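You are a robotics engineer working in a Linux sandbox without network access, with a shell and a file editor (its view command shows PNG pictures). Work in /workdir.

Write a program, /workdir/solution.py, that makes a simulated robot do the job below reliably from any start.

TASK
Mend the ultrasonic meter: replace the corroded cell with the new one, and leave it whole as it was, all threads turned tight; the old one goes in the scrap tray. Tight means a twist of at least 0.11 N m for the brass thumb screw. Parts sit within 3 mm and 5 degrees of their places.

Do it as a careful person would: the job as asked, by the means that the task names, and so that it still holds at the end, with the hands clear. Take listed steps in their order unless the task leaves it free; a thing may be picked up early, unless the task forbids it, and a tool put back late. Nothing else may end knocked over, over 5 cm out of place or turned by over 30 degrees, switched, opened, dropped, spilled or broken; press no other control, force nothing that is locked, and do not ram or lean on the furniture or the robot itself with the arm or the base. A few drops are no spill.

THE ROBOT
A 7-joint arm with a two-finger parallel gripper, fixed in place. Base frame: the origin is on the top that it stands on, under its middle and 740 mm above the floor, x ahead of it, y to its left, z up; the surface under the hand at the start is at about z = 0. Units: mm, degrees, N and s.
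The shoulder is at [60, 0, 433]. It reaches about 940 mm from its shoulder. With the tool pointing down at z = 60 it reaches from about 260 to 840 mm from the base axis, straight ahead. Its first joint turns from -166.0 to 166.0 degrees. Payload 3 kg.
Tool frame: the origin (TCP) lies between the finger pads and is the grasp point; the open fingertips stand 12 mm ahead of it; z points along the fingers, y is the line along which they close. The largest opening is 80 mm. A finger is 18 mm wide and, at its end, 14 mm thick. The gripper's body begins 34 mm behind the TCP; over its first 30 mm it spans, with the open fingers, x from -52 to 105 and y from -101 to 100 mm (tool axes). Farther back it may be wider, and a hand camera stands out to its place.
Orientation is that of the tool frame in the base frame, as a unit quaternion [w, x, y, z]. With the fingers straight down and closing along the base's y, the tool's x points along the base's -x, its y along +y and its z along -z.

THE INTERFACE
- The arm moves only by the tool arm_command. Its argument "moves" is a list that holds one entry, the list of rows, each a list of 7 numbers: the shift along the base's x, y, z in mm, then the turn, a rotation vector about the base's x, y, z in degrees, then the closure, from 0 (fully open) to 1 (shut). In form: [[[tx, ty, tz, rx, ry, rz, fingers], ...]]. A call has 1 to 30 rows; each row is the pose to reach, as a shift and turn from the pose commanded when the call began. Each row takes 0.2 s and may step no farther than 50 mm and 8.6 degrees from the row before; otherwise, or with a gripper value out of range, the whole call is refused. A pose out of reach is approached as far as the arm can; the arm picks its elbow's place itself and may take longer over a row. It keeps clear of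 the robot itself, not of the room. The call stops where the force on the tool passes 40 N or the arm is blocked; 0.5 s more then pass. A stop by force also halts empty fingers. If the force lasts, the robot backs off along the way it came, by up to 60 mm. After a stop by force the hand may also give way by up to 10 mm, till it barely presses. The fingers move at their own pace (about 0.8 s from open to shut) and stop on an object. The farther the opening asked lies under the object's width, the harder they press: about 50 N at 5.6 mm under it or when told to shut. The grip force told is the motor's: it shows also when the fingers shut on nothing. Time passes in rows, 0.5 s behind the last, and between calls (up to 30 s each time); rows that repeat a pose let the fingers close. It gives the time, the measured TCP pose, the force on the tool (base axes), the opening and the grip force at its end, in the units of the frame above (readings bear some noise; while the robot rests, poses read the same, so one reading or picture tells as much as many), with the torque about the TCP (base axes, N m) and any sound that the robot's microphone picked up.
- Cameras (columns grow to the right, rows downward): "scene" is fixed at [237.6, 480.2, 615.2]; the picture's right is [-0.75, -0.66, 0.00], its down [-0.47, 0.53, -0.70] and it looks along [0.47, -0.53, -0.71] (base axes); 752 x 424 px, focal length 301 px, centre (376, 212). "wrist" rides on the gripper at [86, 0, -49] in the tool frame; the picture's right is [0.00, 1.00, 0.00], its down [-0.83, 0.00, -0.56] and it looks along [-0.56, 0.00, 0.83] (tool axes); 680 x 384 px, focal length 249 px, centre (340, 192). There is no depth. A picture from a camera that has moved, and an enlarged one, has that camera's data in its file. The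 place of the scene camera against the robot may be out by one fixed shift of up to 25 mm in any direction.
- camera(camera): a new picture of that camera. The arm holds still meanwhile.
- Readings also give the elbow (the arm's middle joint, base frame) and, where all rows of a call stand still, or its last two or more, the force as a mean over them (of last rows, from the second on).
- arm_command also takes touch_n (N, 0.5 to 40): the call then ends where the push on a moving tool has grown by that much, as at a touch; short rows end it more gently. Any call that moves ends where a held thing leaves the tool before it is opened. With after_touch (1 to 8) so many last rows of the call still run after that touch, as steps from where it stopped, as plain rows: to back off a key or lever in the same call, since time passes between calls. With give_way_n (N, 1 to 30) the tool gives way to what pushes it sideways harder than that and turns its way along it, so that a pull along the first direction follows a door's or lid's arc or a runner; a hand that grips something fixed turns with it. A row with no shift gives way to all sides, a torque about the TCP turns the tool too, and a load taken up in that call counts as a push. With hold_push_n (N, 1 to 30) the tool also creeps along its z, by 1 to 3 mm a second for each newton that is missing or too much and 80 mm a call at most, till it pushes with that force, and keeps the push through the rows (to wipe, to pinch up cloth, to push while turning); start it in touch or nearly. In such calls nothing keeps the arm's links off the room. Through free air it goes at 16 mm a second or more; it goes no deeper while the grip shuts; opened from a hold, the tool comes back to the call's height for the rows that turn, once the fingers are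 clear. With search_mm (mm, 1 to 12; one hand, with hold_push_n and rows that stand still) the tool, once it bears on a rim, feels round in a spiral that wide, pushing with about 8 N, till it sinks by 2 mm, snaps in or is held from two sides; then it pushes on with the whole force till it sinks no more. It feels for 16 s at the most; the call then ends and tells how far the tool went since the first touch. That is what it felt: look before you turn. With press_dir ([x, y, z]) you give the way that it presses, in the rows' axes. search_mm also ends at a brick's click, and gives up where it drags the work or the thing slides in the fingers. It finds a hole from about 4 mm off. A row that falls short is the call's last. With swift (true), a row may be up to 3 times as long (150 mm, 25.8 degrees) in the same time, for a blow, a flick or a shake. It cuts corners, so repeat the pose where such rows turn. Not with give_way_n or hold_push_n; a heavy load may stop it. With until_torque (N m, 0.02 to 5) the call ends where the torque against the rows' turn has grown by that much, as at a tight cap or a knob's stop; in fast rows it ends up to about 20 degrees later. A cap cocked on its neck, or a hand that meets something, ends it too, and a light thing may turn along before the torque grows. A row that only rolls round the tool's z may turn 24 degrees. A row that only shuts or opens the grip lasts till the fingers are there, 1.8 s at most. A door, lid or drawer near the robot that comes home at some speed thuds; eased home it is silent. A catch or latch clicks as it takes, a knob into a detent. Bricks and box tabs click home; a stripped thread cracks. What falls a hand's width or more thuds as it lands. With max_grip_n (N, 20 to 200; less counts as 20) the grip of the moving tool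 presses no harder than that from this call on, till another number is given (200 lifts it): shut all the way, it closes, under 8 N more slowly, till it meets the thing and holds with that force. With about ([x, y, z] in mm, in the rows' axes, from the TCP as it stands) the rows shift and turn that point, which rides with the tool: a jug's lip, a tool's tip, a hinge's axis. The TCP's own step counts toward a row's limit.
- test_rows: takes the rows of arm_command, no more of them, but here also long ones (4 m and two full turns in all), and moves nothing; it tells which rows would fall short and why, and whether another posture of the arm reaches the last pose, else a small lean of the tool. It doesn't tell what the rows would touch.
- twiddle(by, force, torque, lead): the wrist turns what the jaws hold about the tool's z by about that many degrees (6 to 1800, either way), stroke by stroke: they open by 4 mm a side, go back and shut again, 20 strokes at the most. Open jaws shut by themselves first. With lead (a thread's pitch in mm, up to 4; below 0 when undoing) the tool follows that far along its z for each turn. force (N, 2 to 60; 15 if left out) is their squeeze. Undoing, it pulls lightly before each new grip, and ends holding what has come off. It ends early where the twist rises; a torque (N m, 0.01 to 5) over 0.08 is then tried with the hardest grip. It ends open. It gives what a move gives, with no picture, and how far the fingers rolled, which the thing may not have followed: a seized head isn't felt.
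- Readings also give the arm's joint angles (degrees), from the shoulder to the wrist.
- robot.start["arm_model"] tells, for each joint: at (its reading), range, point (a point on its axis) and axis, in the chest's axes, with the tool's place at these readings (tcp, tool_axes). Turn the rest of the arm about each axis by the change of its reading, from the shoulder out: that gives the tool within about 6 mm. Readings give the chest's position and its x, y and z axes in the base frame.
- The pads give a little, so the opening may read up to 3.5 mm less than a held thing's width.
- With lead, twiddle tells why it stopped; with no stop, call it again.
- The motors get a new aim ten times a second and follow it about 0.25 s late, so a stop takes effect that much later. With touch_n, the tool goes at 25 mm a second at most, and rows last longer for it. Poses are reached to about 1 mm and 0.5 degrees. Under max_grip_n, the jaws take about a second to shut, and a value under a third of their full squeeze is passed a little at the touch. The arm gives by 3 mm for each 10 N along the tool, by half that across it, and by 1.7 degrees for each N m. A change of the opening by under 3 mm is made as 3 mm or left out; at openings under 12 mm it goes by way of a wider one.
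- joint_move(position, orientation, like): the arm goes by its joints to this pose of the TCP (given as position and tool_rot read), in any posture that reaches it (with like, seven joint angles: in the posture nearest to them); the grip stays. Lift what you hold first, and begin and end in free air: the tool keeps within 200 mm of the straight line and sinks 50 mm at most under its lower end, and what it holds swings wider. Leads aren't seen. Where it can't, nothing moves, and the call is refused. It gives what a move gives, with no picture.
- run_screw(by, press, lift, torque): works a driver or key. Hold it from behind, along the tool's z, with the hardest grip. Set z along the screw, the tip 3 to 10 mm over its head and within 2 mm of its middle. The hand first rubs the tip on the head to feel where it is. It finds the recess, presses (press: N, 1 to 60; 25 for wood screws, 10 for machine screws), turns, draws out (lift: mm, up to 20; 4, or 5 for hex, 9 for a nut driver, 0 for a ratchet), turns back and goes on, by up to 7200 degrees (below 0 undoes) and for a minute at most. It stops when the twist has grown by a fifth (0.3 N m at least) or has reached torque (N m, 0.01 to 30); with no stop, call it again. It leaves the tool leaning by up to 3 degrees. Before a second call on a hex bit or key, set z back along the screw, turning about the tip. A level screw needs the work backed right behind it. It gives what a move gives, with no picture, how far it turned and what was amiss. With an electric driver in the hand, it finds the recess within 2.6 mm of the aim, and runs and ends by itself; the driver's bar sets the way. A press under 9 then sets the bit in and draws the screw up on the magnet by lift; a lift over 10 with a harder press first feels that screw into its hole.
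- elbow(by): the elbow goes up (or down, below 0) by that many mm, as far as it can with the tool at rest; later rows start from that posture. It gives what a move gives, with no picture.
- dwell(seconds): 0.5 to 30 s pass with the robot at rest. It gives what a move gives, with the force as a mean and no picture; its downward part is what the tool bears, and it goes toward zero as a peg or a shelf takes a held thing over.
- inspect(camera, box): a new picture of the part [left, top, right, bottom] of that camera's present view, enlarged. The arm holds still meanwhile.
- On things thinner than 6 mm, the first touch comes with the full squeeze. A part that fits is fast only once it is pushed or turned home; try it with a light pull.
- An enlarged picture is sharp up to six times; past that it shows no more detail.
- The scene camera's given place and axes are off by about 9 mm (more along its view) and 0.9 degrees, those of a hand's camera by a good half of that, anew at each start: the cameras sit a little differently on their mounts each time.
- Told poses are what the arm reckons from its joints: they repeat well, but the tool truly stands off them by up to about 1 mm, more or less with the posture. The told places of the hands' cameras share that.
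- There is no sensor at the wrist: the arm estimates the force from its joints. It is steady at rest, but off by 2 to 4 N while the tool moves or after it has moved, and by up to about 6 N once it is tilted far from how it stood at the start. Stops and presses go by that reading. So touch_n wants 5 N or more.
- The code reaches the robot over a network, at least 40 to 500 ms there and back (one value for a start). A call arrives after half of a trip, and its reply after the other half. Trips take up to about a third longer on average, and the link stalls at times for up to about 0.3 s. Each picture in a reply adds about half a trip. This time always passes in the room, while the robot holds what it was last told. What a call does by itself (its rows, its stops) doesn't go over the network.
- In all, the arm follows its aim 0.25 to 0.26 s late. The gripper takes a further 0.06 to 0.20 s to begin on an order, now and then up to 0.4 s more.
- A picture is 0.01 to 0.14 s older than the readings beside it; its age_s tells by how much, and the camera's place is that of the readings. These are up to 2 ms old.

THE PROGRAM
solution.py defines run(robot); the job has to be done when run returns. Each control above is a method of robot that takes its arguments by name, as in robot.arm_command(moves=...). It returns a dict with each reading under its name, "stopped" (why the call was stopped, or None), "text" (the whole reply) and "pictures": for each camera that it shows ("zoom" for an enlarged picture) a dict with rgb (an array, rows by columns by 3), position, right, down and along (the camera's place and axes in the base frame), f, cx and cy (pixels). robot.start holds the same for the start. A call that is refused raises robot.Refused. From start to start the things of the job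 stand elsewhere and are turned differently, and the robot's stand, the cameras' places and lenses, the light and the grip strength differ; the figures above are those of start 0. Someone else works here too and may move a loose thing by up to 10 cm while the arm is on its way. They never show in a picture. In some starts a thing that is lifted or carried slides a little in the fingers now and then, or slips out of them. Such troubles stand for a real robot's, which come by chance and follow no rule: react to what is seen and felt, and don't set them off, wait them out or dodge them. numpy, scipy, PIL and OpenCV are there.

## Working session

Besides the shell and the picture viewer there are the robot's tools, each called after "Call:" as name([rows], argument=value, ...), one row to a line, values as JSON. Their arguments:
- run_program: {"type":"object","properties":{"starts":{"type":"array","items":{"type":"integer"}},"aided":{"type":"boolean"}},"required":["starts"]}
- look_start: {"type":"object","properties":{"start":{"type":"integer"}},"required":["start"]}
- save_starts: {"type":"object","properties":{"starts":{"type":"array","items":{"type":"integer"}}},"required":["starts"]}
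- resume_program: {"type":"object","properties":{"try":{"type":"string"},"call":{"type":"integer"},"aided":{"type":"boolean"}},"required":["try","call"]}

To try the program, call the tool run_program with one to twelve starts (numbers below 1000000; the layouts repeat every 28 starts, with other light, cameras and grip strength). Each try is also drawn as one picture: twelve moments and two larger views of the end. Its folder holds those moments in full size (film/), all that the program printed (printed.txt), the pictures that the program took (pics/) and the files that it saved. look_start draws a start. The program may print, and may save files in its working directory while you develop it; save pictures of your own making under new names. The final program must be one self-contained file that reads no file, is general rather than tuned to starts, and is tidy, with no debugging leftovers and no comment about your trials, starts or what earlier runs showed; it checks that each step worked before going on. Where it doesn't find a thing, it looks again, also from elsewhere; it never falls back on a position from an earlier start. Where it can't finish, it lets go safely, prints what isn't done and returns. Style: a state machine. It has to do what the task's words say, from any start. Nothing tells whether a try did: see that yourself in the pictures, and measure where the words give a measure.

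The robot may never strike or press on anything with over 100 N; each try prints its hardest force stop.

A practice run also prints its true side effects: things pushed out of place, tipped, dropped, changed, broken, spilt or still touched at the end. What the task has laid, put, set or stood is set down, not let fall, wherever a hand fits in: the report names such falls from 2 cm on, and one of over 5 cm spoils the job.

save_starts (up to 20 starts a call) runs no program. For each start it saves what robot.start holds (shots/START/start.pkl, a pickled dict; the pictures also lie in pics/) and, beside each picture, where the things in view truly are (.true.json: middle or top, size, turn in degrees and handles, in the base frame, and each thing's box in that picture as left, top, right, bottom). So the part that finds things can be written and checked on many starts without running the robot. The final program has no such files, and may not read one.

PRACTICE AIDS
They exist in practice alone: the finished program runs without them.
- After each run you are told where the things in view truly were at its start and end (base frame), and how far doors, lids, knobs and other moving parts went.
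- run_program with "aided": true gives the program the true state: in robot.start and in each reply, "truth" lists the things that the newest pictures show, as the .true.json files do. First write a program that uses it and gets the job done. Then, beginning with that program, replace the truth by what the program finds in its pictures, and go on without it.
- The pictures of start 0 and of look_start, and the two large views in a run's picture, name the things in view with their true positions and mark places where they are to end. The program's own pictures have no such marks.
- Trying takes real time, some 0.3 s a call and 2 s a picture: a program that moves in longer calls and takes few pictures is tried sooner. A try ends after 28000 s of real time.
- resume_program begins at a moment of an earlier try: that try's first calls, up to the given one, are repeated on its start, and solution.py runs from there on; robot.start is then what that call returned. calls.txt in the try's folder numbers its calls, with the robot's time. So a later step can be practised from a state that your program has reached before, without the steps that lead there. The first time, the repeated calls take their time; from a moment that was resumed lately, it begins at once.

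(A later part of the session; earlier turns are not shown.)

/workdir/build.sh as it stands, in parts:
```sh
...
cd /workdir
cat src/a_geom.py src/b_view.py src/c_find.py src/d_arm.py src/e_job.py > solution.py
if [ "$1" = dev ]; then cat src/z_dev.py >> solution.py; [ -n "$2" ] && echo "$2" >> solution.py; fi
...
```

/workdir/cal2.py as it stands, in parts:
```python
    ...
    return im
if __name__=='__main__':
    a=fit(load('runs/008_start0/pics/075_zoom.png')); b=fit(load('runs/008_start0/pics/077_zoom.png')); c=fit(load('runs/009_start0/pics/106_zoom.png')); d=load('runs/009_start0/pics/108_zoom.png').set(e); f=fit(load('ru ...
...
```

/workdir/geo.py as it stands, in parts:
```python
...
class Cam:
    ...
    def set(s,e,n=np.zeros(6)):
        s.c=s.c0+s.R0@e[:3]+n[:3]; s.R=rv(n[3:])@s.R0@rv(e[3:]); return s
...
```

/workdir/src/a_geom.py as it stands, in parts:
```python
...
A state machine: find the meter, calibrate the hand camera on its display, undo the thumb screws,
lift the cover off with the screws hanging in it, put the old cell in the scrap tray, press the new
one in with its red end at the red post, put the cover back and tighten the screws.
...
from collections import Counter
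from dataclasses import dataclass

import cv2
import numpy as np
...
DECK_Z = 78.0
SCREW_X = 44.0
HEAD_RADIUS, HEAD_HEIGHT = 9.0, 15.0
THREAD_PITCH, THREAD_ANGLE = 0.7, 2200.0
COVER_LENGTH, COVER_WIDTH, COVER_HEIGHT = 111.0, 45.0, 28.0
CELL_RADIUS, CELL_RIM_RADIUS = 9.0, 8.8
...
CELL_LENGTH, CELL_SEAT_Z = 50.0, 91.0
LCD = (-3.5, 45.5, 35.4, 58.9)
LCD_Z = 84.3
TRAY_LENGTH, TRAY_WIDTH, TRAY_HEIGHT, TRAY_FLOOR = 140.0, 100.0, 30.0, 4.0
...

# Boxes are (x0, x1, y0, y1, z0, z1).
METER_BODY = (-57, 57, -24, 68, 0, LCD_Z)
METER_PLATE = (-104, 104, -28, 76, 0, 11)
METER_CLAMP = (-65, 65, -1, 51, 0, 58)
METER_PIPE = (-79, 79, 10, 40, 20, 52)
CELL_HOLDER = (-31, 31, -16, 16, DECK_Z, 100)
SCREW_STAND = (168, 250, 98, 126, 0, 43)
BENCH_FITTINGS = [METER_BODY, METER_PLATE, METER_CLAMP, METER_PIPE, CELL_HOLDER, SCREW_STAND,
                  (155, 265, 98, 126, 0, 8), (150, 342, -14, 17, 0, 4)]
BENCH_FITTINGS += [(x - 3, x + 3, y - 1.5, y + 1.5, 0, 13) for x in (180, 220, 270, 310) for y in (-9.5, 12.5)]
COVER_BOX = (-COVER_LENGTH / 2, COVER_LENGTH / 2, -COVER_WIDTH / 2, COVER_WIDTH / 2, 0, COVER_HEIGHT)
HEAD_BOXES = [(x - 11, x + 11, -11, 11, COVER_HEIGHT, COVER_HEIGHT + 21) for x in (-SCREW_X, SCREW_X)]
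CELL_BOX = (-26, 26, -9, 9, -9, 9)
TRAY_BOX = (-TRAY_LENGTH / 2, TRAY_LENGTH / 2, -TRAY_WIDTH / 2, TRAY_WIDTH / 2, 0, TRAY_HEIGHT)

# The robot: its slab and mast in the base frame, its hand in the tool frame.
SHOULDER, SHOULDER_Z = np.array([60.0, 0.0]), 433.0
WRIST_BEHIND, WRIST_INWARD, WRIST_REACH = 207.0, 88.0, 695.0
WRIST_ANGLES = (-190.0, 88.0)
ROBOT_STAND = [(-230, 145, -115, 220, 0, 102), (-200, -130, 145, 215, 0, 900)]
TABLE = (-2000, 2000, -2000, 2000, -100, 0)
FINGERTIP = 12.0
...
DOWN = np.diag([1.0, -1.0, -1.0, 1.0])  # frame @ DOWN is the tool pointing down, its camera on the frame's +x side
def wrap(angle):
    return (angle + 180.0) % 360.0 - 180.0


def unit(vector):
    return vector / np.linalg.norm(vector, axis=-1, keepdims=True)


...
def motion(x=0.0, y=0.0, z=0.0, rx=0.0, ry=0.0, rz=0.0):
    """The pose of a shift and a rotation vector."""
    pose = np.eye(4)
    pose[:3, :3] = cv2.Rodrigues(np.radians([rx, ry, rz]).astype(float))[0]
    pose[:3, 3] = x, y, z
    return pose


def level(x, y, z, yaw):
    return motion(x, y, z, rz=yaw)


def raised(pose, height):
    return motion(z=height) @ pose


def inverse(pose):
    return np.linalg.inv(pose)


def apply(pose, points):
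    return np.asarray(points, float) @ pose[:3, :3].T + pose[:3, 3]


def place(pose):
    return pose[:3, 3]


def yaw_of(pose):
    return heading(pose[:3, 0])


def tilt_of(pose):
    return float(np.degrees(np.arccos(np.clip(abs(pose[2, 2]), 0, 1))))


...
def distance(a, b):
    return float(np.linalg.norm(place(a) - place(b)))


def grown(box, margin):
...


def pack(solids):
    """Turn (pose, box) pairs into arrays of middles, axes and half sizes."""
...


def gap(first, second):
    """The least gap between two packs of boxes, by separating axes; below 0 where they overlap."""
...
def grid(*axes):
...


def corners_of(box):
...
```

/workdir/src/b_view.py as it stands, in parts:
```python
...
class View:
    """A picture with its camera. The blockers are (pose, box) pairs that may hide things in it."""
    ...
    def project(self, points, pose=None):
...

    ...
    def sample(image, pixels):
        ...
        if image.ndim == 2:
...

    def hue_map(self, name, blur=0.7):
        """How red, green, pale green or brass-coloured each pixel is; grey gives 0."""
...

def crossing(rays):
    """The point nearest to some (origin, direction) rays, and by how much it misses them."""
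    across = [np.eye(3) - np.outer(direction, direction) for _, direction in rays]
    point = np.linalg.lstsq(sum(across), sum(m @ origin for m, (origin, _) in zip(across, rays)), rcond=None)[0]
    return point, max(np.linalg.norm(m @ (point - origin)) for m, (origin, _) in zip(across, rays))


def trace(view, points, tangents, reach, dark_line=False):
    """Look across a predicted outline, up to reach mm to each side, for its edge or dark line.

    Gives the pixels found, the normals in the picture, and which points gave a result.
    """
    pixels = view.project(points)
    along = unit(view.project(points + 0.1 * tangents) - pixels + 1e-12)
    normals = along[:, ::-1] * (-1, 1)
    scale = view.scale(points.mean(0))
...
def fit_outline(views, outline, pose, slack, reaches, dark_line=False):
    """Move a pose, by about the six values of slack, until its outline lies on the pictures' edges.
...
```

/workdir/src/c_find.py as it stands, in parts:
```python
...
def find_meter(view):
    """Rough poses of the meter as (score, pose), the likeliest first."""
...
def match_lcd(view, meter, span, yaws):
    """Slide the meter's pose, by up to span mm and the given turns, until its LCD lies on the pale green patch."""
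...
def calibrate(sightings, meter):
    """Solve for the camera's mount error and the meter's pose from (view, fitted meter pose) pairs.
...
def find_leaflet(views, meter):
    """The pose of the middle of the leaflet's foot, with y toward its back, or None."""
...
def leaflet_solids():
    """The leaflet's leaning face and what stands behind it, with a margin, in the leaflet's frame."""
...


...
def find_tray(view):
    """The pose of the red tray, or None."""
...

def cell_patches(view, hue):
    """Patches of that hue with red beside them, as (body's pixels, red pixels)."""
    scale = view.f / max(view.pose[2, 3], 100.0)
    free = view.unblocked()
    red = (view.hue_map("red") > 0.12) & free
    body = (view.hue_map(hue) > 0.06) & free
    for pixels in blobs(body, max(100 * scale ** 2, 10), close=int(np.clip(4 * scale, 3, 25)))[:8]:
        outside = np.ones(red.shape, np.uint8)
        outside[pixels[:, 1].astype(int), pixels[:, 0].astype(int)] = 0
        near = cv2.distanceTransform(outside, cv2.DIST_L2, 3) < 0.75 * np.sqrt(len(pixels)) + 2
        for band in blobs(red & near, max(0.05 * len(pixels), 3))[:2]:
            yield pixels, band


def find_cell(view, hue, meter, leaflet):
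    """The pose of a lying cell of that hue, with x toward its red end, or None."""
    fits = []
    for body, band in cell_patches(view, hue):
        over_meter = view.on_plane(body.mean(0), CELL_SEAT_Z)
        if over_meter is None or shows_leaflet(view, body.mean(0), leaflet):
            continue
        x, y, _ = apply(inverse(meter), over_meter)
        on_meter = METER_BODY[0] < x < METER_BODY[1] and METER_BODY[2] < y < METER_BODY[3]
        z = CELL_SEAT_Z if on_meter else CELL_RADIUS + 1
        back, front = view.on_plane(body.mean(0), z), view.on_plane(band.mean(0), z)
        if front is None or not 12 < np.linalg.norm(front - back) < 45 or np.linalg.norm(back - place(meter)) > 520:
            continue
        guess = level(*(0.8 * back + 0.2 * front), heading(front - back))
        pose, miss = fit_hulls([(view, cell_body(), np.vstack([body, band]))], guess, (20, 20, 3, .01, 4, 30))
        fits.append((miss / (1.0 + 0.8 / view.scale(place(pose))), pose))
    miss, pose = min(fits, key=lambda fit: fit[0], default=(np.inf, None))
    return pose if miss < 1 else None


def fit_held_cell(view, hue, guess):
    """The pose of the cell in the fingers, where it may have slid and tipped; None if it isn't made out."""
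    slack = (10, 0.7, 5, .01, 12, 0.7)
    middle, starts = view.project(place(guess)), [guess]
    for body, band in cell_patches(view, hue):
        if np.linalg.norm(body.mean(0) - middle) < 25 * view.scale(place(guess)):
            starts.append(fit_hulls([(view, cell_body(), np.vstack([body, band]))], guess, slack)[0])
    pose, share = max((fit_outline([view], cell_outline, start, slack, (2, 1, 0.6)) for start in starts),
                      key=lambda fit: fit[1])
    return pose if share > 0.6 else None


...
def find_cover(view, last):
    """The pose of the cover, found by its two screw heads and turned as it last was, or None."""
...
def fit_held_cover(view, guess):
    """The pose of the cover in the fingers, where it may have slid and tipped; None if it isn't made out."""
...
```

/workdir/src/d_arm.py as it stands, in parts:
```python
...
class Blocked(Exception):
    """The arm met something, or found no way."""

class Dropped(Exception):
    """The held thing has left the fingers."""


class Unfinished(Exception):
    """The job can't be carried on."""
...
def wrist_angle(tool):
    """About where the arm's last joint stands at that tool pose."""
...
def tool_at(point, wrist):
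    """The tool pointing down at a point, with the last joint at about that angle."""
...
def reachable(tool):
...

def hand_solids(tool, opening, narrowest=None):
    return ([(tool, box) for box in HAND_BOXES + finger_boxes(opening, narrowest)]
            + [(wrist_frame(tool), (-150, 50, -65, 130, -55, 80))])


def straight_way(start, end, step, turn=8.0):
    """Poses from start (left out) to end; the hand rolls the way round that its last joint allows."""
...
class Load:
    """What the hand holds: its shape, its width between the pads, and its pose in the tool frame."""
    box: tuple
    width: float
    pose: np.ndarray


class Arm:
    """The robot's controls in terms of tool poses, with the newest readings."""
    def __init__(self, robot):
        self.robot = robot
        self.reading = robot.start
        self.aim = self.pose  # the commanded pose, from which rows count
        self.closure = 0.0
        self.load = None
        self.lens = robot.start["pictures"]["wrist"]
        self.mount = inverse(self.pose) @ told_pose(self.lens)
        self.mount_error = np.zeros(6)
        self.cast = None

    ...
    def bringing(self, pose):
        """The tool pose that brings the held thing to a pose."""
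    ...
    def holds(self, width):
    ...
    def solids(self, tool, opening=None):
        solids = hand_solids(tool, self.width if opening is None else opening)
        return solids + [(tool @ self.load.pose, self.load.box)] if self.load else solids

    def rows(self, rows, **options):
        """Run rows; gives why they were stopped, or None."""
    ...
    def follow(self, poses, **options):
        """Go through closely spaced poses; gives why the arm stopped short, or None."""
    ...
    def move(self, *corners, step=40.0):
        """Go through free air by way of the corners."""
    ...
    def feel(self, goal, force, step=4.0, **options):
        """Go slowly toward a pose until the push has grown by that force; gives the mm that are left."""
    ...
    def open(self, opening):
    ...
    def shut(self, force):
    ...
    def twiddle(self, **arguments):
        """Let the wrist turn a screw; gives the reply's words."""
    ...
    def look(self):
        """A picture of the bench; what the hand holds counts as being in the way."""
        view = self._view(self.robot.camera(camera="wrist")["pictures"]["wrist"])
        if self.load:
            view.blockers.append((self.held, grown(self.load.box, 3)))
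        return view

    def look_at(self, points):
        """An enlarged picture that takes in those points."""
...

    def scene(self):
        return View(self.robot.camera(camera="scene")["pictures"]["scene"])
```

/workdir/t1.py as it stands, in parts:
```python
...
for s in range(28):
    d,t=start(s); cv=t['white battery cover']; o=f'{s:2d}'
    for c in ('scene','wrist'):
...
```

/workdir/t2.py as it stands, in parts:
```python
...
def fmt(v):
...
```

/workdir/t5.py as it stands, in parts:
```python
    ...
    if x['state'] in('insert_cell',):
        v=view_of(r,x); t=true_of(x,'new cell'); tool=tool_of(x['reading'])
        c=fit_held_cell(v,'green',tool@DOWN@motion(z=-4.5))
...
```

```bash
cd /workdir && mkdir -p bak && cp -r src bak/src_0805 && python3 - <<'E'
def sub(p,a,b,n=1):
    s=open(p).read(); assert s.count(a)>=1,(p,a); open(p,'w').write(s.replace(a,b) if n==0 else s.replace(a,b,n))
p='src/a_geom.py'; s=open(p).read()
i=s.index("# Boxes are (x0"); j=s.index("# The robot: its slab")
s=s[:i]+'''# Boxes are (x0, x1, y0, y1, z0, z1).
METER_BODY = (-57, 57, -24, 68, 0, LCD_Z)
METER_PIPE = (-79, 79, 10, 40, 20, 52)
METER_PARTS = [(-57, 57, -24, 68, 0, DECK_Z), (-57, 57, 28, 68, DECK_Z, LCD_Z),  # case, display
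               (-104, 104, -28, 76, 0, 11), (-65, 65, -1, 51, 0, 58), METER_PIPE]  # plate, clamp, pipe
CELL_HOLDER = [(-31, -25.5, -16, 16, DECK_Z, 100), (25.5, 31, -16, 16, DECK_Z, 100),  # posts
               (-23, -17, -13, 13, DECK_Z, 96), (17, 23, -13, 13, DECK_Z, 96)]  # clips
SCREW_STAND = [(168, 250, 98, 126, 0, 43), (155, 265, 98, 126, 0, 8)]
PEG_STRIP = [(150, 342, -14, 17, 0, 4)] + [(x - 3, x + 3, y - 1.5, y + 1.5, 0, 13)
                                           for x in (180, 220, 270, 310) for y in (-9.5, 12.5)]
COVER_BOX = (-COVER_LENGTH / 2, COVER_LENGTH / 2, -COVER_WIDTH / 2, COVER_WIDTH / 2, 0, COVER_HEIGHT)
HEAD_BOXES = [(x - 11, x + 11, -11, 11, COVER_HEIGHT, COVER_HEIGHT + 21) for x in (-SCREW_X, SCREW_X)]
CELL_BOX = (-26, 26, -9, 9, -9, 9)
TRAY_PARTS = [(-72, -61, -52, 52, 0, 32), (61, 72, -52, 52, 0, 32), (-72, 72, -52, -41, 0, 32),
              (-72, 72, 41, 52, 0, 32), (-72, 72, -52, 52, 0, TRAY_FLOOR)]
SHAPES = {"cover": [COVER_BOX] + HEAD_BOXES, "old cell": [CELL_BOX], "new cell": [CELL_BOX], "scrap tray": TRAY_PARTS}

'''+s[j:]
s=s.replace("WRIST_ANGLES = (-190.0, 88.0)","WRIST_ANGLES = (-221.0, 124.0)")
open(p,'w').write(s)
p='src/b_view.py'; s=open(p).read()
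i=s.index("def crossing("); j=s.index("def trace(")
open(p,'w').write(s[:i]+s[j:])
p='src/d_arm.py'
sub(p,'''class Dropped(Exception):
    """The held thing has left the fingers."""
''','''class Dropped(Exception):
    """The held thing has left the fingers; the arguments are its name and the pose from which it fell."""
''')
sub(p,'''    """What the hand holds: its shape, its width between the pads, and its pose in the tool frame."""
    box: tuple
''','''    """What the hand holds: its name, its width between the pads, and its pose in the tool frame."""
    name: str
''')
sub(p,"[(tool @ self.load.pose, self.load.box)]","[(tool @ self.load.pose, SHAPES[self.load.name][0])]")
sub(p,'''            self.load = None
            raise Dropped
''','''            dropped, self.load = Dropped(self.load.name, self.held), None
            raise dropped
''')
sub(p,"grown(self.load.box, 3)","grown(SHAPES[self.load.name][0], 3)")
sub(p,'''

    def scene(self):
        return View(self.robot.camera(camera="scene")["pictures"]["scene"])''','')
sub(p,'''def hand_solids(tool''','''def wrist_strain(tool):
    """A cost for turning the last joint far from the middle of its range."""
    off = abs(wrist_angle(tool) + 50)
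    return off / 100 + max(off - 140, 0) / 4


def hand_solids(tool''')
sub(p,"(-150, 50, -65, 130, -55, 80)","(-140, 46, -55, 130, -52, 82)")
E
cat > src/e_job.py <<'E'


# ---------------------------------------------------------------- ways to grasp

@dataclass
class Grasp:
    """A way to take a cell: the tool's pose in the cell's frame, and the cell's in the tool's once it is centred."""
    cost: float
    tool: np.ndarray
    opening: float
    width: float
    in_hand: np.ndarray


# opening, shift across the cell, turn about the upright, lean about the cell's axis, cost
SIDE_GRIPS = [(34, 0, 0, 0, 0), (25, 0, 0, 0, 1)] + [
    (opening, side * shift, side * turn, side * lean, cost) for side in (-1, 1)
    for opening, shift, turn, lean, cost in ((50, 12, 0, 0, 5), (76, 25, 0, 0, 8), (25, 0, 0, 10, 5),
                                             (40, 0, 25, 0, 6), (48, 0, 38, 0, 12))]
# opening, shift along the cell, turn about the upright, cost
END_GRIPS = [(66, 0, 0, 0), (58, 0, 0, 1), (80, -11, 0, 4), (80, 11, 0, 4), (72, 0, -12, 6), (72, 0, 12, 6)]


@cache
def cell_grasps():
    """All the ways to take a lying cell, by its sides or by its ends, the plainest first."""
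    grasps = []
    for facing, height in grid((0, 180), (4.5, 6.0, 7.5, 9.0)):
        above = motion(z=height) @ DOWN
        for tilt, along in grid((0, -12, 12, -24, 24, -36, 36), (0, -4, 4, -11, 11, -18, 18)):
            hand = motion(rz=facing) @ motion(ry=tilt) @ above
            for opening, shift, turn, lean, cost in SIDE_GRIPS:
                tool = motion(along, shift, rx=lean) @ motion(rz=turn) @ hand
                grasps.append(Grasp(cost + height + abs(tilt) + abs(along) / 2, tool, opening,
                                    2 * CELL_RADIUS, inverse(motion(along) @ hand)))
        for tilt in (0, -5, 5, -12, 12, -24, 24, -36, 36, -46, 46):
            for opening, along, turn, cost in END_GRIPS:
                tool = motion(along, rz=facing + 90 + turn) @ motion(ry=tilt) @ above
                grasps.append(Grasp(cost + height + abs(tilt) / 2 + 12, tool, opening,
                                    CELL_LENGTH, inverse(motion(rz=facing + 90) @ above)))
    return sorted(grasps, key=lambda grasp: grasp.cost)


def upright(pose):
    """The same long axis, rolled so that y is level."""
    return level(*place(pose), yaw_of(pose)) @ motion(ry=-np.degrees(np.arcsin(pose[2, 0])))


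def from_above(frame, height):
    """The tool pointing down at that height of a frame, facing the way along its x that suits the wrist."""
    return min((frame @ motion(z=height, rz=facing) @ DOWN for facing in (0, 180)), key=wrist_strain)


def first_found(poses):
    return next((pose for pose in poses if pose is not None), None)


# ---------------------------------------------------------------- the job

TRAVEL_Z = 380.0
COVER_GRIP_Z = 23.0
STROKE, STROKE_ROWS = 235.0, 10
TIGHT_TORQUES = (0.15, 0.15, 0.125, 0.125)


class Job:
    """What is known of the bench, and one method for each state. A state returns the next one's name."""

    def __init__(self, robot):
        self.arm = Arm(robot)
        self.start_views = [View(picture) for picture in robot.start["pictures"].values()]
        self.meter = self.leaflet = None
        self.things = dict.fromkeys(SHAPES)  # where each loose thing last was
        self.screws = {1: "tight", -1: "tight"}
        self.cover_state = "on"
        self.old_pulled = self.old_binned = self.new_seated = False

    @property
    def wanted_cell(self):
        return "new cell" if self.old_binned else "old cell"

    @property
    def cover_home(self):
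        return raised(self.meter, DECK_Z)

    @property
    def seat(self):
        return raised(self.meter, CELL_SEAT_Z)

    def left_to_do(self):
        steps = [("the old cell is not in the scrap tray", self.old_binned),
                 ("the new cell is not in the meter", self.new_seated),
                 ("the cover is not on the meter", self.cover_state == "on"),
                 ("the thumb screws are not tight", all(state == "tight" for state in self.screws.values()))]
        return [words for words, done in steps if not done]

    def choose_step(self):
        screws = set(self.screws.values())
        if not self.new_seated:
            if screws != {"loose"}:
                return "undo_screw"
            if self.cover_state != "parked":
                return "fetch_cover"
            return "fetch_cell" if self.old_pulled else "pull_old_cell"
        if self.cover_state != "on":
            return "fetch_cover" if screws == {"loose"} else "undo_screw"
        if "loose" in screws:
            return "start_screw"
        return "tighten_screw" if "started" in screws else "withdraw"

    # ------------------------------------------------------------ getting about

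    def obstacles(self, *without):
        """All that is known to be in the way, but for what is held and what is named."""
        without += (self.arm.load.name,) if self.arm.load else ()
        solids = [(np.eye(4), box) for box in ROBOT_STAND + [TABLE] * ("table" not in without)]
        solids += [(self.meter, box) for box in METER_PARTS + CELL_HOLDER + SCREW_STAND + PEG_STRIP]
        if self.leaflet is not None:
            solids += [(self.leaflet @ pose, box) for pose, box in leaflet_solids()]
        for name, pose in self.things.items():
            if pose is not None and name not in without:
                solids += [(pose, box) for box in SHAPES[name]]
        return pack(solids)

    def room(self, tool, obstacles, opening=None):
        return gap(pack(self.arm.solids(tool, opening)), obstacles)

    def travel(self, goal):
        """Go to a pose by the lowest way that keeps clear of everything known."""
        start, obstacles = self.arm.pose, self.obstacles()
        margin, step = (15.0, 20.0) if self.arm.load else (8.0, 40.0)
        if distance(start, goal) < 12:
            margin = max(min(margin, self.room(start, obstacles) - 1, self.room(goal, obstacles) - 1), 2.0)
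        heights = np.arange(max(start[2, 3], goal[2, 3]), TRAVEL_Z + 6, 6)
        ways = [(start, goal)] + [(raised(start, z - start[2, 3]), raised(goal, z - goal[2, 3])) for z in heights]
        for first, last in ways:
            if all(self.room(pose, obstacles) > margin for pose in straight_way(first, last, 12, 6)):
                break
        corners = [pose for pose, end in ((first, start), (last, goal)) if distance(pose, end) > 1]
        self.arm.move(*corners, goal, step=step)

    def lookout(self, point, z, wrist):
        """A clear pose at least that high above a point, drawn in toward the robot as far as the arm needs."""
        offset = np.asarray(point)[:2] - SHOULDER
        tool = tool_at((*(SHOULDER + np.clip(np.linalg.norm(offset), 330, 720) * unit(offset)), z), wrist)
        while self.meter is not None and tool[2, 3] < TRAVEL_Z and self.room(tool, self.obstacles()) < 20:
            tool = raised(tool, 20)
        return tool

    def search(self, name, find):
        """Look for a loose thing above its last place, then from all round. Gives the view that showed it."""
        last = self.things[name]
        spots = [] if last is None else [(place(last), last[2, 3] + 150, wrist_angle(self.arm.pose))]
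        spots += [] if last is None else [(place(last), 240, wrist) for wrist in (70, -50, -170)]
        spots += [(place(self.meter), 320, wrist) for wrist in (-170, -50, 70)]
        spots += [(apply(self.meter, (x, y, 0)), 280, wrist)
                  for x, y, wrist in ((220, 0, -170), (120, -150, -50), (-150, -120, 70), (-180, 90, -50),
                                      (90, 120, -170), (220, 0, 10), (0, -120, 60), (-100, 100, 60))]
        for point, z, wrist in spots:
            self.travel(self.lookout(point, z, np.clip(wrist, -170, 70)))
            view = self.arm.look()
            pose = find(view)
            if pose is not None:
                self.things[name] = pose
                return view
        raise Unfinished(f"the {name} was not found")

    def free_spot(self, yaws, z, opening):
        """A tool pose that sets the held thing on the open table in front of the meter, its origin at height z."""
        load, obstacles, here = self.arm.load, self.obstacles("table"), place(self.arm.pose)[:2]
        others = [pose for name, pose in self.things.items()
                  if name in ("cover", "new cell") and name != load.name and pose is not None]
        choices = []
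        for x, y, yaw in grid(range(-240, 261, 20), range(-160, 61, 20), yaws):
            spot = self.meter @ level(x, y, z, yaw)
            tool, crowding = spot @ inverse(load.pose), sum(max(190 - distance(spot, other), 0) for other in others)
            choices.append((np.linalg.norm(place(spot)[:2] - here) + abs(yaw) + 3 * crowding
                            + 10 * wrist_strain(tool), tool))
        for margin in (14, 6):
            for _, tool in sorted(choices, key=lambda choice: choice[0]):
                if reachable(tool) and self.room(tool, obstacles, opening) > margin:
                    return tool
        raise Unfinished("there is no free place on the table")

    def take(self, tool, load):
        """Go down to a tool pose with open fingers and shut them on the thing."""
        arm = self.arm
        left = arm.feel(tool, 9)
        if left > 4:
            raise Blocked("the fingers met something on the way down")
        if left > 0.8 and arm.reading["stopped"]:
            arm.move(raised(arm.pose, 1))
        arm.shut(200)
        if not arm.holds(load.width):
            raise Blocked(f"the fingers did not close on the {load.name}")
        arm.load = load

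    def release(self, opening, rise):
        """Let go of the held thing and draw the hand up."""
        self.things[self.arm.load.name] = self.arm.held
        self.arm.open(opening)
        self.arm.move(raised(self.arm.pose, rise))

    def close_look(self, pose, box, margin):
        return self.arm.look_at(apply(pose, corners_of(grown(box, margin))))

    # ------------------------------------------------------------ getting to know the bench

    def locate_meter(self):
        arm = self.arm
        spots = [place(pose) for view in self.start_views for score, pose in find_meter(view)[:2] if score > 0.75]
        arm.move(raised(arm.pose, max(TRAVEL_Z - arm.pose[2, 3], 0)))
        for spot, wrist in [(spot, 0.0) for spot in spots] + [(place(arm.pose), wrist) for wrist in (-45, 45, -135)]:
            arm.move(self.lookout(spot, TRAVEL_Z, wrist))
            for score, meter in find_meter(arm.look())[:2]:
                if score > 0.75 and self.confirm_meter(meter):
                    return "survey"
        raise Unfinished("the meter was not found")

    def confirm_meter(self, meter):
        """Look at a likely meter from another side; a drawing or a chance likeness doesn't stay in place."""
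        self.arm.move(self.lookout(place(meter), TRAVEL_Z, 65.0))
        view = self.arm.look()
        for score, again in find_meter(view)[:3]:
            if score > 0.75 and distance(again, meter) < 35 and abs(wrap(yaw_of(again) - yaw_of(meter))) < 12:
                self.set_meter(again)
                self.arm.cast = view.cast
                return True
        return False

    def set_meter(self, meter):
        self.meter = meter
        self.things.update({"cover": self.cover_home, "old cell": self.seat})

    def survey(self):
        arm, views = self.arm, []
        for wrist in (65.0, -55.0, -170.0):
            self.travel(self.lookout(place(self.meter), 340.0, wrist))
            views.append(arm.look())
        self.leaflet = find_leaflet(views, self.meter)
        self.calibrate_camera()
        for view in views:
            view.pose = view.told @ motion(*arm.mount_error)
        self.leaflet = find_leaflet(views, self.meter)
        self.things["scrap tray"] = first_found(find_tray(view) for view in views)
        self.things["new cell"] = first_found(find_cell(view, "new cell", self.meter, self.leaflet) for view in views)
        self.note("survey", leaflet=self.leaflet, tray=self.things["scrap tray"], new=self.things["new cell"])
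        return "choose_step"

    def calibrate_camera(self):
        arm, sightings = self.arm, []
        for wrist, x, z in ((-170, 75, 185), (-110, -35, 175), (-50, 75, 175), (10, -35, 190), (70, 75, 180)):
            self.travel(tool_at(apply(self.meter, (x, 45, z)), wrist))
            view = self.close_look(self.meter, (*LCD, LCD_Z, LCD_Z), 24)
            view.blockers += [(self.cover_home, box) for box in [grown(COVER_BOX, 1)] + HEAD_BOXES]
            rough = match_lcd(view, self.meter, 26, np.arange(-6, 6.1, 1.5))
            pose, share = fit_outline([view], lcd_outline, rough, (5, 5, 8, 1, 1, 3), (3, 1.5, 0.8), dark_line=True)
            self.note("lcd", share=share, pose=pose)
            if share > 0.7:
                sightings.append((view, pose))
        if len(sightings) < 3:
            raise Blocked("the display was not made out")
        arm.mount_error, meter, strain = calibrate(sightings, self.meter)
        self.set_meter(meter)
        self.note("calibrated", strain=strain, mount=arm.mount_error, meter=self.meter)

    # ------------------------------------------------------------ the thumb screws

    def screw_pose(self, end, out, wrist):
        """The tool on the head of a screw that stands out by that many mm."""
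        return tool_at(apply(self.meter, (end * SCREW_X, 0, DECK_Z + COVER_HEIGHT + 14 + out)), wrist)

    def reach_screw(self, end, out, wrist):
        goal = self.screw_pose(end, out, wrist)
        self.arm.open(30)
        self.travel(raised(goal, 28))
        if self.arm.feel(goal, 9) > 3:
            raise Blocked("the fingers met something at a screw")

    def stroke(self, way, grip):
        """Grip the head, turn it (1 undoes, -1 tightens) along its thread, let go and roll back."""
        rise, opened = way * THREAD_PITCH * STROKE / 360, 1 - 28 / 80
        shares = np.arange(1, STROKE_ROWS + 1) / STROKE_ROWS
        turn = [[0, 0, rise * share, 0, 0, way * STROKE * share, 1.0] for share in shares]
        back = [[0, 0, rise, 0, 0, way * STROKE * (1 - share), opened] for share in (0, *shares, 1)]
        self.arm.shut(grip)
        if not self.arm.holds(2 * HEAD_RADIUS):
            raise Blocked("the fingers did not close on a screw's head")
        stopped = self.arm.rows(turn + turn[-1:] + back)
        if stopped:
            raise Blocked(stopped)

    def screw_is_held(self):
        """Try the screw between the fingers with a light pull."""
        arm = self.arm
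        arm.shut(200)
        start = arm.aim
        held = arm.feel(raised(start, 3.5), 8, step=1.2) > 1.8
        self.note("pull", rise=arm.pose[2, 3] - start[2, 3], force=arm.force, grip=arm.reading["gripper_force"])
        arm.open(28)
        arm.move(start)
        return held

    def leave_screw(self, end, state):
        self.screws[end] = state
        self.note("screw", state=state)
        self.arm.move(raised(self.arm.pose, 28))
        return "choose_step"

    def undo_screw(self):
        end = next(end for end, state in self.screws.items() if state != "loose")
        fresh = self.screws[end] == "tight"
        self.reach_screw(end, 0 if fresh else THREAD_PITCH * THREAD_ANGLE / 360, 70)
        self.screws[end] = "started"
        for _ in range(int(THREAD_ANGLE / STROKE) if fresh else 0):
            self.stroke(1, 200)
        for _ in range(12):
            self.stroke(1, 200)
            if not self.screw_is_held():
                return self.leave_screw(end, "loose")
        raise Blocked("a screw does not come off its thread")

    def start_screw(self):
        end = next(end for end, state in self.screws.items() if state == "loose")
        self.reach_screw(end, THREAD_PITCH * THREAD_ANGLE / 360, -165)
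        self.stroke(-1, 20)
        for _ in range(3):
            self.stroke(-1, 20)
            if self.screw_is_held():
                return self.leave_screw(end, "started")
        self.cover_state = "astray"
        raise Blocked("a screw does not take its thread")

    def tighten_screw(self):
        arm = self.arm
        end = next(end for end, state in reversed(self.screws.items()) if state == "started")
        strokes = int(THREAD_ANGLE / STROKE) - 2
        self.reach_screw(end, THREAD_PITCH * strokes * STROKE / 360, -165)
        for _ in range(strokes):
            self.stroke(-1, 20)
        for torque in TIGHT_TORQUES:
            arm.move(self.screw_pose(end, 0.3, -100))
            words = arm.twiddle(by=720, force=15, torque=torque, lead=THREAD_PITCH)
            self.note("screw", torque=torque, words=words.split("chest axes")[1].split("\n", 1)[1:])
            if "rose to the torque" in words:
                arm.shut(200)
                arm.move(arm.aim @ motion(rz=10))
                arm.open(30)
                return self.leave_screw(end, "tight")
        raise Blocked("a screw does not come tight")

    # ------------------------------------------------------------ the cover

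    def fit_cover(self, guess):
        """The cover's pose from a close look at where it should be, or None."""
        view = self.close_look(guess, COVER_BOX, 10)
        cover, share = fit_outline([view], cover_outline, guess, (4, 4, 2, 3, 3, 4), (5, 2.5, 1, 0.6))
        self.note("seen", cover=cover, share=share)
        return cover if share > 0.55 else None

    def fetch_cover(self):
        arm = self.arm
        arm.open(58)
        if self.cover_state != "on":
            last = self.things["cover"]
            self.search("cover", lambda view: find_cover(view, last))
        self.travel(from_above(self.things["cover"], COVER_GRIP_Z + 45))
        cover, self.cover_state = self.fit_cover(self.things["cover"]), "astray"
        if cover is None:
            return "fetch_cover"
        self.things["cover"] = cover
        grasp = from_above(cover, COVER_GRIP_Z)
        arm.move(raised(grasp, 20))
        self.take(grasp, Load("cover", COVER_WIDTH, inverse(grasp) @ cover))
        if arm.feel(raised(arm.pose, 6), 14, step=2) > 3:
            arm.move(grasp)
            self.release(58, 30)
            self.cover_state, self.screws = "on", dict.fromkeys(self.screws, "started")
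            return "choose_step"
        arm.move(raised(grasp, 30 if cover[2, 3] > 40 else 12), step=10)
        return "seat_cover" if self.new_seated else "park_cover"

    def measure_held_cover(self):
        guess = self.arm.held
        cover = fit_held_cover(self.close_look(guess, COVER_BOX, 8), guess)
        self.note("held", cover=cover, guess=guess)
        if cover is not None:
            self.arm.load.pose = inverse(self.arm.pose) @ cover
        return cover is not None

    def park_cover(self):
        arm = self.arm
        self.travel(raised(self.free_spot((0,), 0, 58), 22))
        self.measure_held_cover()
        goal = arm.bringing(level(*place(arm.held)[:2], -2, yaw_of(arm.held)))
        arm.move(raised(goal, 12))
        if arm.feel(goal, 12) > 4:
            arm.feel(goal, 12)
        self.release(58, 45)
        self.cover_state = "parked"
        self.note("parked", cover=self.things["cover"])
        return "choose_step"

    def seat_cover(self):
        arm, home = self.arm, self.cover_home
        self.travel(arm.bringing(raised(home, 40)))
        for height in (28, 9):
            if not self.measure_held_cover():
                return "back_off"
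            arm.move(arm.bringing(raised(home, max(arm.held[2, 3] - DECK_Z, height))), arm.bringing(raised(home, height)), step=6)
        self.measure_held_cover()
        arm.move(arm.bringing(raised(home, 8)))
        goal = arm.bringing(raised(home, -1.5))
        if arm.feel(goal, 12, step=2) > 4:
            arm.feel(goal, 12, step=2)
        self.release(58, 45)
        cover = self.fit_cover(self.things["cover"])
        corners = corners_of(COVER_BOX)
        if cover is not None and np.abs(apply(cover, corners) - apply(home, corners)).max() < 2.2:
            self.things["cover"], self.cover_state = home, "on"
        return "choose_step"

    # ------------------------------------------------------------ the cells

    def suits_holder(self, in_hand, width, obstacles):
        """Whether a cell that is held in that way can be pressed into the holder."""
        tool = self.seat @ inverse(in_hand)
        return (width < CELL_LENGTH and reachable(tool) and tilt_of(tool) < 16
                and gap(pack(hand_solids(tool, 25, width)), obstacles) > 1.2)

    def plan_cell_grasp(self, name):
        """The plainest way to take a cell that leaves the hand clear of all else, or None."""
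        cell, obstacles, best = self.things[name], self.obstacles(name), (np.inf, None)
        for grasp in cell_grasps():
            if grasp.cost > best[0]:
                break
            tool = cell @ grasp.tool
            if reachable(tool) and gap(pack(hand_solids(tool, grasp.opening, grasp.width)), obstacles) > 0.8:
                cost = grasp.cost + wrist_strain(tool)
                if name == "new cell":
                    direct = self.suits_holder(grasp.in_hand, grasp.width, obstacles)
                    cost += wrist_strain(self.seat @ inverse(grasp.in_hand)) if direct else 14
                best = min(best, (cost, grasp), key=lambda plan: plan[0])
        return best[1]

    def fetch_cell(self):
        arm, name = self.arm, self.wanted_cell

        def find(view):
            return find_cell(view, name, self.meter, self.leaflet)

        far = self.search(name, find)
        rough, grasp = self.things[name], self.plan_cell_grasp(name)
        self.note("rough", cell=rough, cost=grasp and grasp.cost)
        arm.open(grasp.opening if grasp else 50)
        self.travel(raised(rough @ grasp.tool, 50) if grasp else self.lookout(place(rough), 80, wrist_angle(arm.pose)))
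        near = self.close_look(rough, CELL_BOX, 18)
        cell = find(near)
        if cell is None or distance(cell, rough) > 12:
            self.things[name] = rough if cell is None else cell
            return "fetch_cell"
        cell, share = fit_outline([near, far], cell_outline, cell, (4, 4, 4, .01, 5, 6), (3, 1.5, 1))
        self.things[name] = cell = upright(raised(cell, max(CELL_RADIUS - cell[2, 3], 0)))
        grasp = self.plan_cell_grasp(name)
        if grasp is None:
            raise Blocked(f"the fingers find no room at the {name}")
        tool = cell @ grasp.tool
        self.note("fine", cell=cell, share=share, cost=grasp.cost, tool=tool, opening=grasp.opening, width=grasp.width)
        arm.open(grasp.opening)
        self.travel(raised(tool, 28))
        self.take(tool, Load(name, grasp.width, grasp.in_hand))
        arm.move(raised(tool, 25), step=8)
        return "insert_cell" if self.old_binned else "bin_old_cell"

    def pull_old_cell(self):
        grasp = from_above(self.seat, 3.5)
        self.arm.open(25)
        self.travel(raised(grasp, 28))
        self.old_pulled = True
        self.take(grasp, Load("old cell", 2 * CELL_RADIUS, inverse(grasp) @ self.seat))
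        self.arm.move(raised(grasp, 25), step=4)
        return "bin_old_cell"

    def plan_drop(self):
        """A tool pose that holds the cell just over the tray's floor."""
        arm, obstacles, choices = self.arm, self.obstacles("scrap tray"), []
        for x, y, yaw, tilt in grid((0, -22, 22), (0, -10, 10), range(0, 360, 15), (0, -10, 10, -20, 20)):
            z = TRAY_FLOOR + CELL_RADIUS + 3 + 26 * np.sin(np.radians(abs(tilt)))
            tool = arm.bringing(self.things["scrap tray"] @ level(x, y, z, yaw) @ motion(ry=tilt))
            roll = abs(wrist_angle(tool) - wrist_angle(arm.pose))
            across = abs(np.sin(np.radians(yaw))) * (20 if arm.load.width < CELL_LENGTH else 200)
            choices.append((abs(x) + 3 * abs(y) + 4 * abs(tilt) + 0.1 * roll + across + 3 * wrist_strain(tool), tool))
        for _, tool in sorted(choices, key=lambda choice: choice[0]):
            if reachable(tool) and self.room(tool, obstacles, arm.width + 9) > 6:
                return tool
        raise Blocked("the tray is out of reach")

    def bin_old_cell(self):
        arm = self.arm
        if self.things["scrap tray"] is None:
            self.search("scrap tray", find_tray)
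        drop = self.plan_drop()
        self.travel(self.lookout(place(drop) - 55 * drop[:3, 0], 120, wrist_angle(drop)))
        last, self.things["scrap tray"] = self.things["scrap tray"], find_tray(arm.look())
        self.note("seen", tray=self.things["scrap tray"])
        if self.things["scrap tray"] is None or distance(last, self.things["scrap tray"]) > 15:
            return "bin_old_cell"
        drop = self.plan_drop()
        self.travel(raised(drop, 40))
        if arm.feel(drop, 7) > 15:
            raise Blocked("the cell met something over the tray")
        self.release(arm.width + 9, 100)
        return "check_tray"

    def check_tray(self):
        self.arm.open(58)
        self.close_look(self.things["scrap tray"], TRAY_PARTS[-1], 25)
        self.note("binned", old=self.things["old cell"])
        self.old_binned = True
        return "choose_step"

    def lay_cell_down(self):
        """Put the cell on the open table, where it can be taken as the holder needs."""
        arm, opening = self.arm, self.arm.width + 10
        goal = self.free_spot(range(-90, 91, 30), CELL_RADIUS + 0.5, opening)
        self.travel(raised(goal, 20))
        arm.feel(goal, 7)
        self.release(opening, 30)
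        return "choose_step"

    def measure_held_cell(self):
        """See how the cell lies in the fingers, and whether it can go into the holder like that."""
        arm = self.arm
        cell = fit_held_cell(self.close_look(arm.held, CELL_BOX, 10), arm.load.name, arm.held)
        self.note("held", cell=cell, guess=arm.held)
        if cell is not None:
            arm.load.pose = inverse(arm.pose) @ cell
        return cell is not None and self.suits_holder(arm.load.pose, arm.load.width, self.obstacles())

    def insert_cell(self):
        arm, seat = self.arm, self.seat
        if not self.suits_holder(arm.load.pose, arm.load.width, self.obstacles()):
            return "lay_cell_down"
        self.travel(arm.bringing(seat @ motion(y=-45, z=34)))
        for height in (34, 21):
            if not self.measure_held_cell():
                return "lay_cell_down"
            arm.move(arm.bringing(raised(seat, height)), step=15)
        self.measure_held_cell()
        arm.move(arm.bringing(raised(seat, 19)))
        arm.feel(arm.bringing(raised(seat, -6)), 22, step=2.5)
        self.note("pressed", cell=arm.held, force=arm.force)
        if arm.held[2, 3] > seat[2, 3] + 4:
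            arm.move(raised(arm.pose, 20), step=5)
            return "insert_cell"
        arm.move(arm.pose)
        self.release(25, 25)
        return "check_cell"

    def check_cell(self):
        """Press the cell home with the shut fingertips, and see that it lies the right way round."""
        arm, seat = self.arm, self.seat
        on_top = from_above(seat, CELL_RADIUS + FINGERTIP)
        arm.open(6)
        arm.move(raised(on_top, 10))
        arm.feel(raised(on_top, -6), 18, step=2.5)
        proud = arm.pose[2, 3] - on_top[2, 3]
        arm.move(raised(on_top, 40))
        arm.open(58)
        view = self.close_look(seat, CELL_BOX, 12)
        band, body = (view.sample(view.hue_map(hue), view.project(apply(seat, grid(xs, (-4, 0, 4), [8]))))
                      for hue, xs in (("red", (18, 20, 22)), ("green", range(-20, 13, 4))))
        self.note("cell", proud=proud, band=float(np.median(band)), body=float(np.percentile(body, 70)))
        self.new_seated = -3 < proud < 1.5 and np.median(band) > 0.08 and np.percentile(body, 70) > 0.05
        return "choose_step"

    # ------------------------------------------------------------ ending, and mishaps

    def withdraw(self):
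        self.travel(self.lookout(place(self.meter), 280, -45))
        return "done"

    def back_off(self):
        """Get clear after a mishap; what is still held is set down, to be taken afresh."""
        arm = self.arm
        if not arm.load and (arm.reading["gripper_force"] > 3 or arm.closure == 1):
            arm.open(min(max(arm.width + 9, 25), 80))
        arm.follow(straight_way(arm.pose, raised(arm.pose, min(35, max(TRAVEL_Z - arm.pose[2, 3], 0))), 10))
        if arm.load:
            return "park_cover" if arm.load.name == "cover" else "lay_cell_down"
        return "choose_step" if self.things["scrap tray"] is not None or self.arm.mount_error.any() else "locate_meter"

    def note(self, *a, **k):
        pass


# Each state, and how often it may be entered before the job is given up.
STATES = {"locate_meter": 3, "survey": 3, "choose_step": 90, "undo_screw": 10, "fetch_cover": 16, "park_cover": 8,
          "pull_old_cell": 3, "bin_old_cell": 10, "check_tray": 5, "fetch_cell": 24, "lay_cell_down": 8,
          "insert_cell": 12, "check_cell": 6, "seat_cover": 8, "start_screw": 8, "tighten_screw": 6, "withdraw": 3,
          "back_off": 24}


def run(robot):
    job, state, visits = Job(robot), "locate_meter", Counter()
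    try:
        while state != "done":
            visits[state] += 1
            if visits[state] > STATES[state]:
                raise Unfinished(f"the step {state} failed again and again")
            try:
                state = getattr(job, state)()
            except Dropped as dropped:
                name, job.things[name] = dropped.args
                state = "back_off"
            except (Blocked, robot.Refused):
                state = "back_off"
    except Unfinished as reason:
        print(f"Stopped: {reason}. Not done: {'; '.join(job.left_to_do())}.")
E
python3 - <<'E'
def sub(p,a,b,n=1):
    s=open(p).read(); assert s.count(a)>=1,(p,a); open(p,'w').write(s.replace(a,b) if n==0 else s.replace(a,b,n))
sub('/workdir/src/a_geom.py',"from dataclasses import dataclass\n","from dataclasses import dataclass\nfrom functools import cache\n")
p='/workdir/src/c_find.py'
sub(p,"def cell_patches(view, hue):","def cell_patches(view, name):")
sub(p,"view.hue_map(hue) > 0.06",'view.hue_map("green" if name == "new cell" else "brass") > 0.06')
sub(p,"def find_cell(view, hue,","def find_cell(view, name,")
sub(p,"cell_patches(view, hue)","cell_patches(view, name)",0)
sub(p,"def fit_held_cell(view, hue,","def fit_held_cell(view, name,")
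E
python3 -V
cat > t3.py <<'E'
from t2 import *
exec(open('src/e_job.py').read())
from geo import start
import os
LEAF={2:(508,-28,-172),3:(439,-116,-175),5:(507,-43,-177),9:(448,-46,-177)}
def job_for(s):
    d,t=start(s)
    class R: start=d
    j=Job(R); cv=t['white battery cover']; j.set_meter(level(*cv['centre'][:2],0,cv['yaw']))
    tr=t['scrap tray']; j.things['scrap tray']=level(*tr.get('centre',tr.get('top'))[:2],0,tr['yaw'])
    if 'leaflet' in t: j.leaflet=level(*t['leaflet']['centre'][:2],0,t['leaflet']['yaw'])@motion(y=-96.5)
    elif s in LEAF: j.leaflet=level(*LEAF[s][:2],0,LEAF[s][2])@motion(y=-96.5)
    c=t['new cell']; j.things['new cell']=level(*c['centre'],c['yaw']); return j
def put(arm,g,w):
    q=Rotation.from_matrix(g[:3,:3]).as_quat(); arm.reading=dict(arm.reading,position=place(g),grip_width=w,tool_rot=[q[3],*q[:3]])
def prepared(s):
    j=job_for(s); arm=j.arm
    g=from_above(j.cover_home,23); arm.load=Load('cover',45,inverse(g)@j.cover_home); put(arm,g,45)
    j.things['cover']=j.free_spot((0,),0,58)@arm.load.pose
    g=from_above(j.seat,3.5); arm.load=Load('old cell',18,inverse(g)@j.seat); put(arm,g,17)
    dr=j.plan_drop(); j.things['old cell']=dr@arm.load.pose; arm.load=None
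    return j,dr
if __name__=='__main__':
  for s in range(28):
    t0=time.time(); j,dr=prepared(s); T=j.things
    o=f'{s:2d} park {np.round(place(inverse(j.meter)@T["cover"])[:2])} drop {fmt(inverse(T["scrap tray"])@T["old cell"])[:-7]} w{wrist_angle(dr):.0f}'
    g=j.plan_cell_grasp('new cell')
    if g: o+=f' cost {g.cost} op {g.opening} w{g.width} {j.suits_holder(g.in_hand,g.width,j.obstacles("new cell"))} {fmt(g.tool@DOWN)} wrist {wrist_angle(T["new cell"]@g.tool):.0f}/{wrist_angle(j.seat@inverse(g.in_hand)):.0f}'
    print(o,'%.1fs'%(time.time()-t0))
E
python3 t3.py
```

```text
Python 3.13.15
 0 park [ -40. -140.] drop (0.0 0.0 16.0 y180.0 p0. w6 cost 4.5 op 34 w18.0 True (0.0 0.0 4.5 y0.0 p0.0 r0.0) wrist -86/22 1.0s
 1 park [ -20. -140.] drop (0.0 0.0 16.0 y0.0 p0. w13 cost 4.5 op 34 w18.0 True (0.0 0.0 4.5 y180.0 p0.0 r0.0) wrist -92/-149 0.2s
 2 park [   0. -140.] drop (0.0 0.0 16.0 y180.0 p0. w13 cost 4.5 op 34 w18.0 True (0.0 0.0 4.5 y0.0 p0.0 r0.0) wrist -18/31 0.2s
 3 park [ -20. -140.] drop (0.0 0.0 16.0 y0.0 p0. w6 cost 4.5 op 34 w18.0 True (0.0 0.0 4.5 y0.0 p0.0 r0.0) wrist -150/24 0.2s
 4 park [-120. -100.] drop (-0.0 0.0 16.0 y-0.0 p0. w-19 cost 4.5 op 34 w18.0 True (0.0 0.0 4.5 y180.0 p0.0 r0.0) wrist -58/-194 0.3s
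 5 park [   0. -140.] drop (0.0 0.0 16.0 y180.0 p0. w16 cost 6.0 op 34 w18.0 True (0.0 0.0 6.0 y0.0 p0.0 r0.0) wrist -2/38 0.3s
 6 park [   0. -140.] drop (0.0 0.0 16.0 y180.0 p0. w-159 cost 4.5 op 34 w18.0 True (0.0 0.0 4.5 y180.0 p0.0 r0.0) wrist 81/-139 0.2s
 7 park [   0. -140.] drop (0.0 -0.0 20.5 y-90.0 p-10. w-69 4.9s
 8 park [   0. -140.] drop (0.0 -0.0 16.0 y0.0 p0. w12 cost 4.5 op 34 w18.0 True (0.0 0.0 4.5 y0.0 p0.0 r0.0) wrist -15/32 0.2s
 9 park [ -20. -140.] drop (0.0 0.0 16.0 y180.0 p0. w14 cost 4.5 op 34 w18.0 True (0.0 0.0 4.5 y0.0 p0.0 r0.0) wrist -111/34 0.2s
10 park [ -20. -140.] drop (0.0 0.0 16.0 y0.0 p0. w18 cost 4.5 op 34 w18.0 True (0.0 0.0 4.5 y0.0 p0.0 r0.0) wrist 22/38 0.2s
11 park [   0. -140.] drop (-22.0 0.0 16.0 y180.0 p0. w-17 cost 14.0 op 40 w18.0 True (-4.0 0.0 6.0 y-25.0 p0.0 r0.0) wrist -58/-11 0.4s
12 park [ -20. -140.] drop (0.0 -0.0 16.0 y180.0 p0. w15 cost 10.5 op 40 w18.0 True (0.0 0.0 4.5 y155.0 p0.0 r0.0) wrist 22/-146 0.3s
13 park [  -0. -140.] drop (0.0 0.0 16.0 y-0.0 p0. w-14 cost 4.5 op 34 w18.0 True (0.0 0.0 4.5 y180.0 p0.0 r0.0) wrist -53/-188 0.2s
14 park [-120. -100.] drop (-22.0 0.0 16.0 y180.0 p0. w-17 cost 4.5 op 34 w18.0 True (0.0 0.0 4.5 y180.0 p0.0 r0.0) wrist 68/-191 0.2s
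15 park [   0. -140.] drop (0.0 -0.0 16.0 y-0.0 p0. w9 cost 4.5 op 34 w18.0 True (0.0 0.0 4.5 y0.0 p0.0 r0.0) wrist -130/28 0.2s
16 park [ -60. -140.] drop (0.0 0.0 16.0 y180.0 p0. w18 cost 4.5 op 34 w18.0 True (0.0 0.0 4.5 y0.0 p0.0 r0.0) wrist -130/38 0.2s
17 park [-180.  -80.] drop (0.0 -0.0 16.0 y-135.0 p0. w-54 cost 4.5 op 34 w18.0 True (0.0 0.0 4.5 y180.0 p0.0 r0.0) wrist -45/12 0.3s
18 park [   0. -140.] drop (0.0 0.0 16.0 y120.0 p0. w38 cost 4.5 op 34 w18.0 True (0.0 0.0 4.5 y0.0 p0.0 r0.0) wrist 35/-19 0.3s
19 park [-120. -100.] drop (0.0 0.0 16.0 y180.0 p0. w17 cost 4.5 op 34 w18.0 True (0.0 0.0 4.5 y0.0 p0.0 r0.0) wrist -25/35 0.2s
20 park [   0. -140.] drop (0.0 0.0 16.0 y180.0 p0. w10 cost 16.5 op 66 w50.0 False (0.0 0.0 4.5 y90.0 p0.0 r0.0) wrist 101/-63 2.1s
21 park [-120. -100.] drop (0.0 0.0 16.0 y-45.0 p0. w55 cost 4.5 op 34 w18.0 True (0.0 0.0 4.5 y180.0 p0.0 r0.0) wrist -122/-153 0.2s
22 park [   0. -140.] drop (-22.0 0.0 20.5 y180.0 p-10. w12 cost 4.5 op 34 w18.0 True (0.0 0.0 4.5 y180.0 p0.0 r0.0) wrist 38/-152 0.2s
23 park [-200.    0.] drop (0.0 -0.0 16.0 y-60.0 p0. w-68 cost 4.5 op 34 w18.0 True (0.0 0.0 4.5 y0.0 p0.0 r0.0) wrist -32/38 0.3s
24 park [  20. -140.] drop (0.0 0.0 16.0 y-0.0 p0. w9 cost 4.5 op 34 w18.0 True (0.0 0.0 4.5 y180.0 p0.0 r0.0) wrist 23/-155 0.2s
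25 park [   0. -140.] drop (0.0 0.0 16.0 y180.0 p0. w10 cost 4.5 op 34 w18.0 True (0.0 0.0 4.5 y180.0 p0.0 r0.0) wrist -17/-153 0.2s
26 park [   0. -140.] drop (-0.0 -0.0 16.0 y180.0 p0. w10 cost 8.0 op 34 w18.0 True (-4.0 0.0 6.0 y0.0 p0.0 r0.0) wrist -71/26 0.3s
27 park [   0. -140.] drop (0.0 0.0 16.0 y-45.0 p0. w55 cost 11.0 op 25 w18.0 True (0.0 1.0 5.9 y180.0 p-0.0 r10.0) wrist -61/-153 0.3s
```

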